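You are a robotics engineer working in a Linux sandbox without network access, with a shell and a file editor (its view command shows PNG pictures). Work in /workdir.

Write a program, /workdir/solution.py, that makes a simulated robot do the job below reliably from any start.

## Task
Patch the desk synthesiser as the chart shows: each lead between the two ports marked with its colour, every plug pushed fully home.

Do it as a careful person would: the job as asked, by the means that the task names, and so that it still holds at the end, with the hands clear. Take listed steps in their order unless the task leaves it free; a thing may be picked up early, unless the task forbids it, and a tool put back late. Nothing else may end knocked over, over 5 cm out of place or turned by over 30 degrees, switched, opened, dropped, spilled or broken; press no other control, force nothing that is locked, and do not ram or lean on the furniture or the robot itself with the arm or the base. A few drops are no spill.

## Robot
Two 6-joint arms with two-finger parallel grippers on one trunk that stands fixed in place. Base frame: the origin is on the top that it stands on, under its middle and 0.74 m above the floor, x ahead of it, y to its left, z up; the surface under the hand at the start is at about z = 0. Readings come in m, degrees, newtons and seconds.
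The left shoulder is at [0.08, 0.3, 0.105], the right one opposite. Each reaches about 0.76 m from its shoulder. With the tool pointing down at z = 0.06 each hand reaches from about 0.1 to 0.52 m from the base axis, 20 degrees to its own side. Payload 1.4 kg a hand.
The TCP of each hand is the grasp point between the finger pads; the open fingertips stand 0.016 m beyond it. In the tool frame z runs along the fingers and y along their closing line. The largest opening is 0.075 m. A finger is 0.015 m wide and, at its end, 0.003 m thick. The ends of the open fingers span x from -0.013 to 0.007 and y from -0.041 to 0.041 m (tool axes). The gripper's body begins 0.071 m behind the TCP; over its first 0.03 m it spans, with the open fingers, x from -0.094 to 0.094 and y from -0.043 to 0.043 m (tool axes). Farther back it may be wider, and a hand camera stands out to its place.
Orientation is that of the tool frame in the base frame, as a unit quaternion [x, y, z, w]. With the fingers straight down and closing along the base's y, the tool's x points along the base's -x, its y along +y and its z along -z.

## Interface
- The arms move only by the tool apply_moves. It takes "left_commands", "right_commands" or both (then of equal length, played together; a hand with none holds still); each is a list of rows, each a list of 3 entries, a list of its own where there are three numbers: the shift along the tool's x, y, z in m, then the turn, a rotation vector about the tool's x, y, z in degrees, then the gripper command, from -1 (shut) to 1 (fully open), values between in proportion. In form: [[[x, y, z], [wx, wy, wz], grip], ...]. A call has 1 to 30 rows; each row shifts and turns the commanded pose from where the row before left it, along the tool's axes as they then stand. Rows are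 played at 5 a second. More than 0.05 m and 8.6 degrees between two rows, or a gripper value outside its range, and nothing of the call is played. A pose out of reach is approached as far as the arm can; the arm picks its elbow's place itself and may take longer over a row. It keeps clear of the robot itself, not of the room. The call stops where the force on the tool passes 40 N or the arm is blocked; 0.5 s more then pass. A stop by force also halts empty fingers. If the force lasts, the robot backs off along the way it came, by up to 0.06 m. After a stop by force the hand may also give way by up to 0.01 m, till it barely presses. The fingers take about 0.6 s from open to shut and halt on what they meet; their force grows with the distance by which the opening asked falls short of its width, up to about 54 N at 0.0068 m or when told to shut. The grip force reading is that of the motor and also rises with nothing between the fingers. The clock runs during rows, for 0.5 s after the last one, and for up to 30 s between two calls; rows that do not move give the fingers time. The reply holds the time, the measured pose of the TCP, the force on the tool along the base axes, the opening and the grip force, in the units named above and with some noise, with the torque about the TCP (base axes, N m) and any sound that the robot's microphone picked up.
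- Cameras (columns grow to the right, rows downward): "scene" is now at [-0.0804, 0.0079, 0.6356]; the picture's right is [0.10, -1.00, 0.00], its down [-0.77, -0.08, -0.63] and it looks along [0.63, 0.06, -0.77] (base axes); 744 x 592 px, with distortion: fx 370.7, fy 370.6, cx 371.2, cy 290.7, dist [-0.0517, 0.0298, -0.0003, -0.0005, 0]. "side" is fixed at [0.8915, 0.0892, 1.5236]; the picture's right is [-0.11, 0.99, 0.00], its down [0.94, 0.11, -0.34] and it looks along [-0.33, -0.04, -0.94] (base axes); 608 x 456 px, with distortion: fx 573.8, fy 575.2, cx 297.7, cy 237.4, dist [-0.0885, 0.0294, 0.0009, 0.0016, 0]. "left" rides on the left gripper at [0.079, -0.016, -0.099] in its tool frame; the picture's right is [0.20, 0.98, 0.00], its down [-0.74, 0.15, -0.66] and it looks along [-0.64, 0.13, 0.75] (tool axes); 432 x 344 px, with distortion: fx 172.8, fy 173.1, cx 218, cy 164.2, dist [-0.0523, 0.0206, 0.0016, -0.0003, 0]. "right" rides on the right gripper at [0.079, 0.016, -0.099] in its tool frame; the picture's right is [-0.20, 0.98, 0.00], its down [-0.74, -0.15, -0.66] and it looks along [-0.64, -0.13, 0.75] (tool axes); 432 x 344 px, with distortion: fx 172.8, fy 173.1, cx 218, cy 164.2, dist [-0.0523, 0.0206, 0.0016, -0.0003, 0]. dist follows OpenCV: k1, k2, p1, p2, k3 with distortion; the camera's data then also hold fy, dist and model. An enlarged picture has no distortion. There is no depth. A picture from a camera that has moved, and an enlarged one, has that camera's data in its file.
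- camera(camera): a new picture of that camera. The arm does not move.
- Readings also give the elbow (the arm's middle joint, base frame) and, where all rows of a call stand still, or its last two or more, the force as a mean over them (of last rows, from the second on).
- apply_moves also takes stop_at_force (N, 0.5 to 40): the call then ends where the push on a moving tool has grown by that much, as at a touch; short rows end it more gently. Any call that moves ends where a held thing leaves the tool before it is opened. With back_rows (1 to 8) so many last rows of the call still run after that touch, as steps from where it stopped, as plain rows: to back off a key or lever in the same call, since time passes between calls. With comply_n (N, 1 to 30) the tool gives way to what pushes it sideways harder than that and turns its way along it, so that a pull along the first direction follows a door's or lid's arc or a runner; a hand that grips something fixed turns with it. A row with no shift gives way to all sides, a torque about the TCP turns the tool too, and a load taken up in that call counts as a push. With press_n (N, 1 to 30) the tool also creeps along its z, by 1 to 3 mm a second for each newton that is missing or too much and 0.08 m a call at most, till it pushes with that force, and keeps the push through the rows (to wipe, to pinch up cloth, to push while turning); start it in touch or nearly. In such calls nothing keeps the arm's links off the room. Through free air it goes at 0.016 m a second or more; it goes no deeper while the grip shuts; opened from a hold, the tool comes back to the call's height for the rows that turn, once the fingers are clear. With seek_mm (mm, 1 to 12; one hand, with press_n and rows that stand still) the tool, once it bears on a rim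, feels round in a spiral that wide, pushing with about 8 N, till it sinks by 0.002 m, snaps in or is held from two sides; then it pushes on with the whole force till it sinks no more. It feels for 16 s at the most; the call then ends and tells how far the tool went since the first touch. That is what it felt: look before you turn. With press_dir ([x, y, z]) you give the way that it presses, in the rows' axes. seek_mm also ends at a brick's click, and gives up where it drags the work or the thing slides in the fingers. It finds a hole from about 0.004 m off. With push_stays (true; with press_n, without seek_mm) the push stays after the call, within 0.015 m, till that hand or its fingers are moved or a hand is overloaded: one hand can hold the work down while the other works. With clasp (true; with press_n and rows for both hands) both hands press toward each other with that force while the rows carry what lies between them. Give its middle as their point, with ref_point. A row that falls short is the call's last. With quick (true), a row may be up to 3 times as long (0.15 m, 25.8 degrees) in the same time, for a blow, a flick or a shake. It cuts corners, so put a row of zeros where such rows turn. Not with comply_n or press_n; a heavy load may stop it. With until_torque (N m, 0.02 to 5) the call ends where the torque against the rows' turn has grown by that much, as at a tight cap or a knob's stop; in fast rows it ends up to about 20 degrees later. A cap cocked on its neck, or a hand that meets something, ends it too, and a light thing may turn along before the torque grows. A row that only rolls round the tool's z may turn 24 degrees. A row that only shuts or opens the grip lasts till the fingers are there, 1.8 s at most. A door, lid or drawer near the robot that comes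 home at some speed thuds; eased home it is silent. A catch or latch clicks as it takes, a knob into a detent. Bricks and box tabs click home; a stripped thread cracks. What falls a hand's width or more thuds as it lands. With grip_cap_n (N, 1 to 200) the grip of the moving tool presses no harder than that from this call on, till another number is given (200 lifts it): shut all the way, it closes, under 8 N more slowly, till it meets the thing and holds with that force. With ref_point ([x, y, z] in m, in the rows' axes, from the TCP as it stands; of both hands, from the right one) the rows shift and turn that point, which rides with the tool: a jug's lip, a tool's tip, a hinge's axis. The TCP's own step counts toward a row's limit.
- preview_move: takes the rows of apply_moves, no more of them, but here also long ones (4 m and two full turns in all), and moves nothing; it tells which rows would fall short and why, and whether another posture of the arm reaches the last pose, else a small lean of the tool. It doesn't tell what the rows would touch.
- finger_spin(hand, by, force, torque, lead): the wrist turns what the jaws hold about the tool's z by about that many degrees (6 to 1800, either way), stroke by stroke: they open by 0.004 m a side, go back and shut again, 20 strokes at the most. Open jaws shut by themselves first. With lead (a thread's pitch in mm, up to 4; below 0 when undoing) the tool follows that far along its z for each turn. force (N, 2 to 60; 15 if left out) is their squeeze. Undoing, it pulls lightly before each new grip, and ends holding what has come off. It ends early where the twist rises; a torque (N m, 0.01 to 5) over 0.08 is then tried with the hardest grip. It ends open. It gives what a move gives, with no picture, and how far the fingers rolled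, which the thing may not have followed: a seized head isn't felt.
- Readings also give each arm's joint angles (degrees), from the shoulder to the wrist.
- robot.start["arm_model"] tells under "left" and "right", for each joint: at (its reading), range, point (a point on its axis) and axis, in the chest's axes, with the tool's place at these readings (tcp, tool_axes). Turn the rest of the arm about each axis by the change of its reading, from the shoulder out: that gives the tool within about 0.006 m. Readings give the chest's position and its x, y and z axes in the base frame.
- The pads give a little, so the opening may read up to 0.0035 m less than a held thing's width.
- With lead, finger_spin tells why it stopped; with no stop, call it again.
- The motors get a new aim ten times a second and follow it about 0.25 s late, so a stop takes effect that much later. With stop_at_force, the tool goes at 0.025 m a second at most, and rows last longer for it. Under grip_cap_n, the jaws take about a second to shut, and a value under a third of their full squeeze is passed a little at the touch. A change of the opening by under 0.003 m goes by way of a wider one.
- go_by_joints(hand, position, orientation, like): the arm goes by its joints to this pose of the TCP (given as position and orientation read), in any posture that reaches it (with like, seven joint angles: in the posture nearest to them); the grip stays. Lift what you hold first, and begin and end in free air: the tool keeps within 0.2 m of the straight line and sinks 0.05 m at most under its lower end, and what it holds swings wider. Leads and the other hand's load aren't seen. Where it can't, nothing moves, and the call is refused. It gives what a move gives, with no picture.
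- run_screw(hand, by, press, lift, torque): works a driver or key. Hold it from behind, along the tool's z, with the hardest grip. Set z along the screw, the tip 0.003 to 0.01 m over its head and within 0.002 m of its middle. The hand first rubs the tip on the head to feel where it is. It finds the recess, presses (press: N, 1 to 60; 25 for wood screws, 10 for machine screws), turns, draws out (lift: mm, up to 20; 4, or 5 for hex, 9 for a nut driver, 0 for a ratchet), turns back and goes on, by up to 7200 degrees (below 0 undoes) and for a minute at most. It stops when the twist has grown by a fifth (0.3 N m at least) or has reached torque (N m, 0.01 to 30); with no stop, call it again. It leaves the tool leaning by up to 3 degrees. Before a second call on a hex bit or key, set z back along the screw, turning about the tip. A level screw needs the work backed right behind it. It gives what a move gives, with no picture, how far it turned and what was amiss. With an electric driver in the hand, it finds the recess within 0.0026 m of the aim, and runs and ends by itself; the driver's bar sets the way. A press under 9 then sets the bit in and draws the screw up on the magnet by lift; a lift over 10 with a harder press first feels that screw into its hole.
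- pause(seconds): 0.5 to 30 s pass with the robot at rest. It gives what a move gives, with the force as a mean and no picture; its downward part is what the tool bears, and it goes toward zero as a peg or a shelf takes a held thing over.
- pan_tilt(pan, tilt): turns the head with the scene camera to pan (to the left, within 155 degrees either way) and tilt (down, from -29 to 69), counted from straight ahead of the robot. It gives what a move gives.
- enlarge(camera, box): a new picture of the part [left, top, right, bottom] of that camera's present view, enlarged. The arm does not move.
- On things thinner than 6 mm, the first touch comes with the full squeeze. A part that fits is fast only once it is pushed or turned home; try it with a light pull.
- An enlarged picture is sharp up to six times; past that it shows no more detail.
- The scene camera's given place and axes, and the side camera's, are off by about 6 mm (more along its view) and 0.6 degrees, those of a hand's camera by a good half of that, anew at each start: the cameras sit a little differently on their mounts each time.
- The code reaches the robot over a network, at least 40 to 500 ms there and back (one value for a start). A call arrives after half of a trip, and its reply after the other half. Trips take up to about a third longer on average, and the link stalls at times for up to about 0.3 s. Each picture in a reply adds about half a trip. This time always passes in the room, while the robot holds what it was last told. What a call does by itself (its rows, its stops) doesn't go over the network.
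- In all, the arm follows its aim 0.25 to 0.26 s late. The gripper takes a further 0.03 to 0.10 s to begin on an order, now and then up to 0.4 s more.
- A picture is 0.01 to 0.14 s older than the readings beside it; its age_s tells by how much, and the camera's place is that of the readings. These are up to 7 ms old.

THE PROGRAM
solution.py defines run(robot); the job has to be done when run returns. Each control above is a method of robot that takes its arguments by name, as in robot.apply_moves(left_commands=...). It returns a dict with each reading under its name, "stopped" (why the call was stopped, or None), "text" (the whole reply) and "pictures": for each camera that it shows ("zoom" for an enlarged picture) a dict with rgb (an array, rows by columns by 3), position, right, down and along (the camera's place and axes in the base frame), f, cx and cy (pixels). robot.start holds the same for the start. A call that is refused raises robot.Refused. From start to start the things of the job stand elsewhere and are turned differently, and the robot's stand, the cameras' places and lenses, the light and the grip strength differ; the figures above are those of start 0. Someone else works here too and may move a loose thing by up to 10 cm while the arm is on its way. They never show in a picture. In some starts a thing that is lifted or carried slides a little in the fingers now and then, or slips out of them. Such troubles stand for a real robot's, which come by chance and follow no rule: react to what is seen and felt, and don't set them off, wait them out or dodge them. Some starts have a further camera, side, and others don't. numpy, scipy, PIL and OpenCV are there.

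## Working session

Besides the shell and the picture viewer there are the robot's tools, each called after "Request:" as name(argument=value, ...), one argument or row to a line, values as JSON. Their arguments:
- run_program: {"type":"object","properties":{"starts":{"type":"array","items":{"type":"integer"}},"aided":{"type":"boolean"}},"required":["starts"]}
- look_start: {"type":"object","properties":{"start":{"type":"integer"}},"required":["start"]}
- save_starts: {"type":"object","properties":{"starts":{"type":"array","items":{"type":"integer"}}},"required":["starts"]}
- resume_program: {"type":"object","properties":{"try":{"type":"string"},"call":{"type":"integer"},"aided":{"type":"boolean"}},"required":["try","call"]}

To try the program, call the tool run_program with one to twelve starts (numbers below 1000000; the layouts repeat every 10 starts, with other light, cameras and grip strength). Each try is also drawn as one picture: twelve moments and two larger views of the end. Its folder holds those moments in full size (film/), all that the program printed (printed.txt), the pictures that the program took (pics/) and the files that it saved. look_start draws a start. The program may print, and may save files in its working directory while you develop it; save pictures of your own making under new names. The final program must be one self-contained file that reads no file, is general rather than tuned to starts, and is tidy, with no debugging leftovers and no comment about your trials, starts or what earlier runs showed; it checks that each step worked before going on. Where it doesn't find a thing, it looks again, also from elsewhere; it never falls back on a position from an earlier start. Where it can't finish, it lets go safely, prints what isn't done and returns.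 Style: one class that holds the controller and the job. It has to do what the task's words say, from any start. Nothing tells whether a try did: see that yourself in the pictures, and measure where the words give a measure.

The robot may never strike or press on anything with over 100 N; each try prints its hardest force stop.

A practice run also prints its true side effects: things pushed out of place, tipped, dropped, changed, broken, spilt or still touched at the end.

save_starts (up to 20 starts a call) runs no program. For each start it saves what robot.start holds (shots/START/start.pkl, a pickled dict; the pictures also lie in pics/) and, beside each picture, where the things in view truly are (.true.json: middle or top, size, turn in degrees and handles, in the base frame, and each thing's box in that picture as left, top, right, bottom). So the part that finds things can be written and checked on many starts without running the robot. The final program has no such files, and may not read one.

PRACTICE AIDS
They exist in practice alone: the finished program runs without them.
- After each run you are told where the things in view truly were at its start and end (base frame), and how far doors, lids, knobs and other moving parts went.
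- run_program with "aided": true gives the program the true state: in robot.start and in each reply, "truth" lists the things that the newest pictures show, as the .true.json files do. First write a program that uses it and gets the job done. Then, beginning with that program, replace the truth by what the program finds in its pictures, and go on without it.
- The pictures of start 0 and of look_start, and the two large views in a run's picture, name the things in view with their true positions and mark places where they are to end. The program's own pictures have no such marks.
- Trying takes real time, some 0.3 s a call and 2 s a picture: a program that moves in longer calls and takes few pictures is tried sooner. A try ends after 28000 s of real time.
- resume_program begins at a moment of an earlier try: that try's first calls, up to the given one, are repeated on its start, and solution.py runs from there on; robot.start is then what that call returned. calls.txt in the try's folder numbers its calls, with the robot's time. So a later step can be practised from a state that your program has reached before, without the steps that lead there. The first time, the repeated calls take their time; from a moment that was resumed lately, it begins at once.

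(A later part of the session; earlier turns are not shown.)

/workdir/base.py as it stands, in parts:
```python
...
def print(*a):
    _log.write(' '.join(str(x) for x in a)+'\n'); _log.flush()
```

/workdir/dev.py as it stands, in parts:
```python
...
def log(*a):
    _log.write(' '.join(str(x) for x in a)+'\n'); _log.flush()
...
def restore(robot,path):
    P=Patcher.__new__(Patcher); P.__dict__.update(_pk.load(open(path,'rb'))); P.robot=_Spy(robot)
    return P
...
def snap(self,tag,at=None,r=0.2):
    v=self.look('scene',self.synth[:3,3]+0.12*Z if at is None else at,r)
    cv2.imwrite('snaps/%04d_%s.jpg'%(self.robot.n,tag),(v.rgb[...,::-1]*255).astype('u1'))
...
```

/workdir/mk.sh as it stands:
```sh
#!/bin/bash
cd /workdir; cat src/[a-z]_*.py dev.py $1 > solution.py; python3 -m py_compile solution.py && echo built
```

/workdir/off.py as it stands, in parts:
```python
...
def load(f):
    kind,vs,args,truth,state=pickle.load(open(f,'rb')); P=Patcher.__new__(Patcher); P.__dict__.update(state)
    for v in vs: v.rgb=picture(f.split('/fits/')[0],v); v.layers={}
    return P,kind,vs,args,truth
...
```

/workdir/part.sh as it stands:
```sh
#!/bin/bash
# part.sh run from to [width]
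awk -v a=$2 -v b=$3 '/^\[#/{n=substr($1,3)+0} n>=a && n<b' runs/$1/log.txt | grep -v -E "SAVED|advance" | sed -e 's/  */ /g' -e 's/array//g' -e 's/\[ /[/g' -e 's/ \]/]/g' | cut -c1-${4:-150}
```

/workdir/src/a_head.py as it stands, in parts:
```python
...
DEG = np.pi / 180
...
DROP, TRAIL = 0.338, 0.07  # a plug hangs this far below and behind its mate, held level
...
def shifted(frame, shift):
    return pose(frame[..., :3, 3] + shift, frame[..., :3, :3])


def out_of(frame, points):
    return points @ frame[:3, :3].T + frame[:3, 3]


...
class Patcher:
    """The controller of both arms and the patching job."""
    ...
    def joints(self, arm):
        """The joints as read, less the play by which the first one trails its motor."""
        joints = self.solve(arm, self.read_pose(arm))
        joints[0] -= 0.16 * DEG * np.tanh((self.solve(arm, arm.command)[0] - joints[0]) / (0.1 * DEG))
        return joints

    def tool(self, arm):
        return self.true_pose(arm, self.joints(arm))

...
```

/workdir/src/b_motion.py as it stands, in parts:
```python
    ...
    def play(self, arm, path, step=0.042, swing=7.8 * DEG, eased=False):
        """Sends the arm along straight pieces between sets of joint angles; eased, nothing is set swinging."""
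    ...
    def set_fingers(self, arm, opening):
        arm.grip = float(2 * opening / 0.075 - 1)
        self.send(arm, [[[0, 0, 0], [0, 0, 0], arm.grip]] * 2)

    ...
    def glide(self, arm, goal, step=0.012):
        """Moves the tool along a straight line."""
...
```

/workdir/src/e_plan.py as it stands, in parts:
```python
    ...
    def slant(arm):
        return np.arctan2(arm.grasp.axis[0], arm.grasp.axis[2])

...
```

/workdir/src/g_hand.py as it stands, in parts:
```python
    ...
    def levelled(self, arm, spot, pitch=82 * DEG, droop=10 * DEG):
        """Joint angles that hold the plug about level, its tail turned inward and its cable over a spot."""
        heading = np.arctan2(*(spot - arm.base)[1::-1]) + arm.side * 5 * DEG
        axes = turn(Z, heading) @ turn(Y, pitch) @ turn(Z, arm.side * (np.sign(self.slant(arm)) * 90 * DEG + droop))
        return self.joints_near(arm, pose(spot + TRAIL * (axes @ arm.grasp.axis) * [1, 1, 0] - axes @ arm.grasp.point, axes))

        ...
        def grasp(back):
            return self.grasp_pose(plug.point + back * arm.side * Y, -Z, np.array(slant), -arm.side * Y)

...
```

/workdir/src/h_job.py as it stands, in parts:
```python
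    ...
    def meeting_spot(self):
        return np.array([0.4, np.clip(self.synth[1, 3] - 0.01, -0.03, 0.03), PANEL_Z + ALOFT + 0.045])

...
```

View /workdir/tmp/o.png

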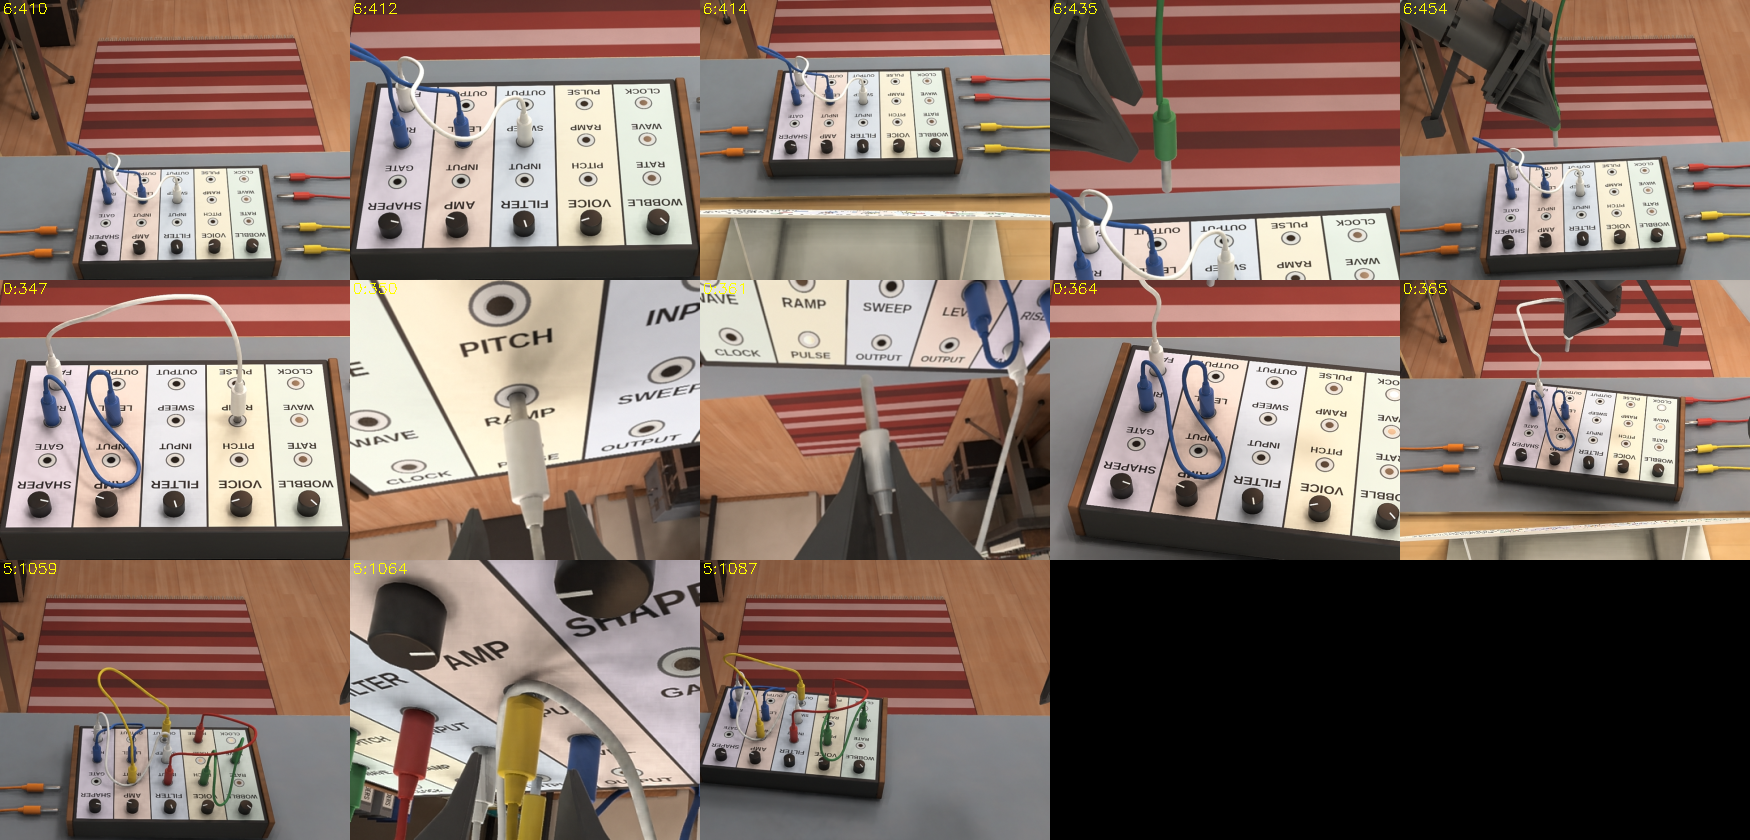

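```bash
cd /workdir && cat > h13.py <<'E'
from off import *
import sys
rows=[]
for d in sorted(glob.glob('runs/028_*')):
    last=-99
    for f in sorted(glob.glob(d+'/fits/*hang*')):
        n=int(f.split('/')[-1][:4]); kind,vs,args,truth,st=pickle.load(open(f,'rb'))
        P=Patcher.__new__(Patcher); P.__dict__.update(st); colour,spot,(fit,)=args
        if abs(spot[2]-0.25)>1e-6: continue
        t=sorted([x for x in truth if x['name']==colour+' patch plug'],key=lambda x:x['centre'][2])
        if not t: continue
        H=next(a for a in P.arms.values() if a.held); T=next(T for a,T,o in vs[0].hands if a.hand==H.hand)
        print(d[-1],n,colour[:3],H.hand[0],'sl %4.0f'%(P.slant(H)/DEG),'off',(1000*(t[0]['centre']-spot)*[1,H.side,1]).round(),'tilt',t[0]['tilt'],'held',(1000*(t[-1]['centre']-out_of(T,H.grasp.point-.004*H.grasp.axis))).round() if len(t)>1 else '',t[-1]['tilt'],'ax',(T[:3,:3]@H.grasp.axis).round(2),'sc %.2f'%fit.score,H.grasp.tries)
E
python3 h13.py | sed -e 's/  */ /g' -e 's/\. / /g' -e 's/\.\]/]/g' | grep -E " 1$" | sort -k6,6n
```

```text
2 467 gre r sl -90 off [ 6 -26 1] tilt 4 held [ 1 14 -1] 100 ax [ 0.56 -0.81 0.17] sc 0.64 1
3 244 whi l sl -90 off [-2 -9 1] tilt 4 held [-7 1 -1] 100 ax [0.56 0.81 0.17] sc 0.75 1
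0 223 whi l sl -75 off [ -5 -13 1] tilt 4 held [-9 -3 -2] 103 ax [0.74 0.64 0.2 ] sc 0.77 1
0 424 gre r sl -75 off [ -3 -19 3] tilt 4 held [-10 2 -1] 102 ax [ 0.73 -0.66 0.19] sc 0.62 1
1 476 gre r sl -75 off [ 25 -11 -6] tilt 3 held [19 -7 -2] 103 ax [ 0.77 -0.6 0.21] sc 0.64 1
1 709 red r sl -75 off [ 39 -15 8] tilt 3 held [17 -6 -2] 103 ax [ 0.77 -0.6 0.21] sc 0.60 1
4 246 whi l sl -75 off [ -9 -24 -2] tilt 3 held [-10 -8 1] 102 ax [0.73 0.65 0.2 ] sc 0.77 1
5 458 gre r sl -75 off [ -8 -19 2] tilt 4 held [-14 11 -2] 101 ax [ 0.72 -0.67 0.19] sc 0.70 1
8 244 whi l sl -75 off [ 1 -9 -3] tilt 4 held [-10 2 -2] 101 ax [0.75 0.64 0.19] sc 0.72 1
9 474 gre r sl -75 off [-15 -28 10] tilt 4 held [-18 9 -0] 102 ax [ 0.76 -0.62 0.21] sc 0.61 1
8 463 whi r sl -60 off [ -6 -15 2] tilt 24 held [-6 5 -1] 103 ax [ 0.89 -0.4 0.21] sc 0.45 1
2 1157 yel l sl 46 off [ 23 -29 11] tilt 25 held [ 2 6 -1] 103 ax [0.96 0.17 0.21] sc 0.19 1
5 1112 yel l sl 46 off [ 16 -35 2] tilt 18 held [-14 11 -1] 102 ax [0.96 0.2 0.21] sc 0.28 1
5 293 whi l sl 48 off [ -1 -29 -13] tilt 4 held [-15 7 -1] 108 ax [0.96 0.17 0.21] sc 0.73 1
6 253 whi l sl 49 off [ 19 -36 2] tilt 6 held [-5 0 -1] 102 ax [0.94 0.25 0.22] sc 0.61 1
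6 435 gre r sl 49 off [-10 -39 0] tilt 4 held [-6 3 -0] 103 ax [ 0.95 -0.21 0.22] sc 0.59 1
9 256 whi l sl 49 off [ 9 -29 -3] tilt 6 held [-13 8 0] 102 ax [0.95 0.24 0.21] sc 0.42 1
1 236 whi l sl 50 off [ 28 -35 -3] tilt 2 held [ 19 -11 -1] 102 ax [0.94 0.29 0.21] sc 0.74 1
1 661 red r sl 50 off [67 47 3] tilt 2 held [17 -7 0] 103 ax [ 0.91 -0.36 0.21] sc 0.19 1
2 260 whi l sl 50 off [ 14 -15 -9] tilt 3 held [ 2 7 -2] 101 ax [0.95 0.22 0.21] sc 0.77 1
2 820 yel r sl 50 off [ 10 -43 6] tilt 2 held [ 5 15 -0] 103 ax [ 0.95 -0.24 0.21] sc 0.75 1
3 508 gre r sl 50 off [ 1 -38 1] tilt 4 held [-7 5 -0] 102 ax [ 0.95 -0.22 0.21] sc 0.50 1
3 875 yel r sl 50 off [ -1 -34 11] tilt 2 held [-6 5 -0] 102 ax [ 0.95 -0.22 0.21] sc 0.69 1
5 67 blu l sl 50 off [ -5 -31 1] tilt 3 held [-14 9 -1] 102 ax [0.96 0.19 0.21] sc 0.52 1
9 759 red r sl 50 off [ -4 -39 5] tilt 2 held [-16 12 -1] 103 ax [ 0.95 -0.24 0.21] sc 0.47 1
9 883 yel r sl 50 off [ -4 -43 5] tilt 2 held [-15 13 -0] 103 ax [ 0.95 -0.23 0.21] sc 0.61 1
0 843 yel r sl 52 off [ 20 -25 -4] tilt 6 held [-10 3 -0] 102 ax [ 0.92 -0.33 0.21] sc 0.41 1
3 672 red r sl 52 off [-62 -82 21] tilt 3 held [-6 4 -0] 102 ax [ 0.94 -0.27 0.21] sc 0.11 1
0 527 gre r sl 53 off [ 7 -34 5] tilt 7 held [-8 5 -0] 102 ax [ 0.92 -0.34 0.2 ] sc 0.50 1
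0 65 blu l sl 53 off [ -7 -33 0] tilt 3 held [-9 -4 -1] 103 ax [0.93 0.3 0.22] sc 0.52 1
0 714 red r sl 53 off [ 6 -27 3] tilt 2 held [-11 2 -1] 102 ax [ 0.92 -0.34 0.21] sc 0.44 1
1 64 blu l sl 53 off [ 34 -22 3] tilt 3 held [19 -9 -1] 102 ax [0.92 0.34 0.21] sc 0.62 1
2 664 red r sl 53 off [ 20 -36 3] tilt 3 held [ 5 14 -1] 102 ax [ 0.93 -0.29 0.21] sc 0.59 1
2 68 blu l sl 53 off [ 14 -21 2] tilt 2 held [ 4 8 -1] 103 ax [0.94 0.28 0.21] sc 0.66 1
3 65 blu l sl 53 off [ 12 -36 3] tilt 4 held [-7 -1 -1] 102 ax [0.93 0.3 0.21] sc 0.46 1
4 66 blu l sl 53 off [ 3 -35 10] tilt 3 held [-8 -4 2] 102 ax [0.93 0.31 0.22] sc 0.47 1
5 665 red r sl 53 off [ 0 -24 2] tilt 3 held [-14 13 -2] 101 ax [ 0.92 -0.34 0.21] sc 0.58 1
5 816 yel r sl 53 off [ -3 -21 5] tilt 3 held [-14 13 -2] 102 ax [ 0.92 -0.34 0.21] sc 0.61 1
6 65 blu l sl 53 off [ 9 -20 8] tilt 3 held [-4 -0 -1] 102 ax [0.93 0.31 0.22] sc 0.61 1
7 64 blu l sl 53 off [ 14 -17 -4] tilt 3 held [ 0 3 -1] 102 ax [0.93 0.3 0.21] sc 0.52 1
8 69 blu l sl 53 off [ 7 -24 5] tilt 3 held [-7 1 -0] 103 ax [0.93 0.3 0.21] sc 0.57 1
9 70 blu l sl 53 off [ -7 -14 -3] tilt 3 held [-12 8 0] 102 ax [0.93 0.3 0.21] sc 0.55 1
1 782 red l sl 55 off [ 31 -35 -5] tilt 18 held [ 17 -13 -1] 106 ax [0.9 0.38 0.21] sc 0.42 1
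1 497 gre l sl 56 off [ 20 -40 7] tilt 12 held [20 -9 -1] 102 ax [0.9 0.38 0.21] sc 0.37 1
2 494 gre l sl 56 off [-46 -14 40] tilt 7 held [ 4 4 -0] 102 ax [0.92 0.33 0.2 ] sc 0.69 1
4 268 whi r sl 56 off [ -3 -19 7] tilt 10 held [-11 -7 0] 102 ax [ 0.93 -0.31 0.17] sc 0.45 1
4 545 whi l sl 57 off [-35 -37 76] tilt 20 held [-7 -5 1] 102 ax [0.89 0.4 0.2 ] sc 0.54 1
8 329 whi r sl 57 off [-59 -36 43] tilt 5 held [-6 4 -1] 102 ax [ 0.92 -0.34 0.2 ] sc 0.56 1
9 504 gre l sl 57 off [-66 -17 44] tilt 6 held [-14 9 -0] 102 ax [0.92 0.35 0.19] sc 0.41 1
5 485 gre l sl 58 off [-71 -45 40] tilt 9 held [-17 9 -1] 102 ax [0.92 0.33 0.2 ] sc 0.35 1
0 249 whi r sl 59 off [-54 -28 43] tilt 5 held [-8 5 -1] 102 ax [ 0.91 -0.37 0.2 ] sc 0.64 1
1 730 red l sl 59 off [-38 -46 46] tilt 13 held [19 -9 -1] 102 ax [0.88 0.43 0.21] sc 0.06 1
3 294 whi r sl 60 off [-72 -35 43] tilt 11 held [-8 6 0] 102 ax [ 0.9 -0.38 0.2 ] sc 0.50 1
0 449 gre l sl 63 off [-62 -36 42] tilt 4 held [-11 -1 -1] 103 ax [0.89 0.4 0.2 ] sc 0.35 1
5 243 whi l sl 90 off [ 73 102 11] tilt 3 held [-24 -0 -4] 80 ax [0.61 0.78 0.18] sc 0.18 1
0 506 gre l sl 105 off [ -9 -14 -3] tilt 1 held [-9 -5 -1] 99 ax [0.38 0.91 0.13] sc 0.69 1
4 639 whi l sl 105 off [ 0 -19 24] tilt 20 held [-8 -5 1] 98 ax [0.29 0.95 0.14] sc 0.38 1
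7 285 whi l sl 105 off [ 58 105 22] tilt 20 held [ -5 -15 -2] 82 ax [0.33 0.93 0.13] sc 0.16 1
7 234 whi l sl 120 off [ 39 115 14] tilt 3 held [ -0 -16 -1] 84 ax [0.08 0.99 0.08] sc 0.18 1
```

```bash
cd /workdir && ls runs/028_start0 | grep state | tr '\n' ' '; ./part.sh 028_start0 236 250 140 | grep -v -E "steer|reg"; cat > x5.py <<'E'
def head(P,tilt):
    P.reading=P.robot.pan_tilt(pan=0,tilt=tilt); P.lenses["scene"]=P.robot.camera(camera="scene")["pictures"]["scene"]
def run(robot):
  try:
    P=restore(robot,'/workdir/runs/028_start0/state_238.pkl')
    head(P,25)
    giver,taker=P.arms['left'],P.arms['right']; spot=P.meeting_spot()
    def s(t):
        snap(P,t,spot+[-0.03,0,0.17],0.22); snap(P,t+'c',out_of(P.tool(taker),np.array([-0.04,0,-0.05])),0.1)
    s('0')
    aside = spot + [-0.02, 0.09 * giver.side, 0.1]
    P.play(giver, [P.levelled(giver, aside, 100 * DEG, -20 * DEG)], 0.025); s('1')
    q=P.levelled(taker, spot + DROP * Z); q0=P.joints(taker)
    P.play(taker, [(q+q0)/2], 0.025); s('2')
    P.play(taker, [q], 0.025); s('3')
    P.play(giver, [P.levelled(giver, spot + 0.045 * Z, 108 * DEG, -20 * DEG)], 0.02); s('4')
    P.set_fingers(giver, 0.06); giver.held=None
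    P.glide(giver, shifted(P.tool(giver), [-0.03, 0.08 * giver.side, -0.02]), 0.006); s('5')
  except Exception: log(_tb.format_exc())
E
./mk.sh x5.py
```

```text
state_1006.pkl state_1022.pkl state_1045.pkl state_1081.pkl state_119.pkl state_151.pkl state_165.pkl state_202.pkl state_216.pkl state_239.pkl state_245.pkl state_270.pkl state_303.pkl state_346.pkl state_360.pkl state_401.pkl state_417.pkl state_42.pkl state_439.pkl state_445.pkl state_460.pkl state_469.pkl state_477.pkl state_485.pkl state_499.pkl state_517.pkl state_523.pkl state_548.pkl state_58.pkl state_587.pkl state_616.pkl state_630.pkl state_686.pkl state_707.pkl state_735.pkl state_76.pkl state_783.pkl state_820.pkl state_836.pkl state_869.pkl state_919.pkl state_981.pkl state_prep.pkl [#239 t446 r690] hand_over left right [0.4 0.0113 0.25]
 fingers 243 (0.06,) 0.0596 0.1
[#245 t462 r720] hang right [0.4 0.0113 0.25]
[#245 t462 r720] catch left white@[0.3157 0.5022 0.007] ax [0.81 0.59 -0.] port None [0.4 0.0113 0.25]
 travel 246 left [-16. 12. 55. 85. -55. 59.] span 0.000 open 0.0445
 hanging [248, 249] c [0.3753 0.0413 0.2723] ax [-0.15 -0. -0.99] tilt 9 dr [2.7 -0.3 3.6] sc 0.56 0.79 [([0.346, 0.039, 0.293], 5)] off [-2
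 hanging [251, 252] c [0.3603 0.0488 0.2865] ax [-0.04 0.03 -1.] tilt 3 dr [2.6 -0.3 2.7] sc 0.36 0.58 [([0.338, 0.045, 0.293], 7)] off [-18
 hanging [255, 256] c [0.3448 0.0561 0.294] ax [-0.09 0.03 -1.] tilt 5 dr [3.5 -0.9 3.1] sc 0.30 0.74 [([0.341, 0.054, 0.294], 7)] off [-13.
 hanging [260, 261] c [0.3421 0.0479 0.2941] ax [-0.11 0.03 -0.99] tilt 6 dr [3.1 2.5 1.6] sc 0.59 0.70 [([0.339, 0.047, 0.294], 7)] off [-0
 hanging [265, 266] c [0.341 0.0484 0.2961] ax [-0.11 0.03 -0.99] tilt 7 dr [2.4 -1.1 0.4] sc 0.41 0.74 [([0.339, 0.048, 0.294], 7)] off [-0
 fingers 267 (0,) 0.0129 53.8
 fit [269] c [0.3447 0.0485 0.2959] ax [0.01 0.02 -1.] tilt 1 dr [0. 0.1 0.] sc 0.49 0.73 [([0.339, 0.048, 0.294], 2)]
 held [1.2 0.1 7.1] slant 58.5 skew 0.7 True q [-23. 8. 50. 91. -53. 48.]
built
```

Request:
resume_program(
  try="028_start0",
  call=238,
  aided=true,
)

```text
start 0: the program ran to its end; ended at 447 s after 0 calls; force stops 0; side effects: dm lead white a is still touched; dm lead white b is still touched; dm lead white is still touched; picture: runs/029_start0/film.png
truly, at the start (base frame, m): green synthesiser lead middle [0.339, -0.416, 0.003]; green patch plug middle [0.451, -0.425, 0.007], turned 63.0 degrees; green patch plug middle [0.435, -0.47, 0.007], turned -102.0 degrees; red synthesiser lead middle [0.518, -0.301, 0.012]; red patch plug middle [0.494, -0.192, 0.016], turned 136.0 degrees; red patch plug middle [0.542, -0.192, 0.016], turned 34.0 degrees; yellow synthesiser lead middle [0.398, -0.301, 0.012]; yellow patch plug middle [0.374, -0.192, 0.016], turned 134.0 degrees; yellow patch plug middle [0.422, -0.192, 0.016], turned 49.0 degrees; blue synthesiser lead middle [0.518, 0.341, 0.012]; blue patch plug middle [0.542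, 0.232, 0.016], turned -33.0 degrees; blue patch plug middle [0.494, 0.232, 0.016], turned -132.0 degrees; white synthesiser lead middle [0.208, 0.456, 0.003]; white patch plug middle [0.283, 0.539, 0.007], turned 102.0 degrees; white patch plug middle [0.311, 0.5, 0.007], turned -30.0 degrees; orange synthesiser lead middle [0.398, 0.341, 0.012]
truly, at the end (base frame, m): green synthesiser lead middle [0.339, -0.416, 0.003]; green patch plug middle [0.451, -0.425, 0.007], turned 63.0 degrees; green patch plug middle [0.435, -0.47, 0.007], turned -102.0 degrees; red synthesiser lead middle [0.518, -0.301, 0.012]; red patch plug middle [0.494, -0.192, 0.016], turned 136.0 degrees; red patch plug middle [0.542, -0.192, 0.016], turned 34.0 degrees; yellow synthesiser lead middle [0.398, -0.301, 0.012]; yellow patch plug middle [0.374, -0.192, 0.016], turned 134.0 degrees; yellow patch plug middle [0.422, -0.192, 0.016], turned 49.0 degrees; blue synthesiser lead middle [0.418, 0.09, 0.086]; blue patch plug middle [0.451, 0.136, 0.059], turned -65.0 degrees; blue patch plug middle [0.451, 0.078, 0.059], turned -50.0 degrees; white synthesiser lead middle [0.393, 0.003, 0.436]; white patch plug middle [0.395, 0.016, 0.25], turned -35.0 degrees; white patch plug middle [0.439, 0.051, 0.582], turned -48.0 degrees; orange synthesiser lead middle [0.398, 0.341, 0.012]
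```

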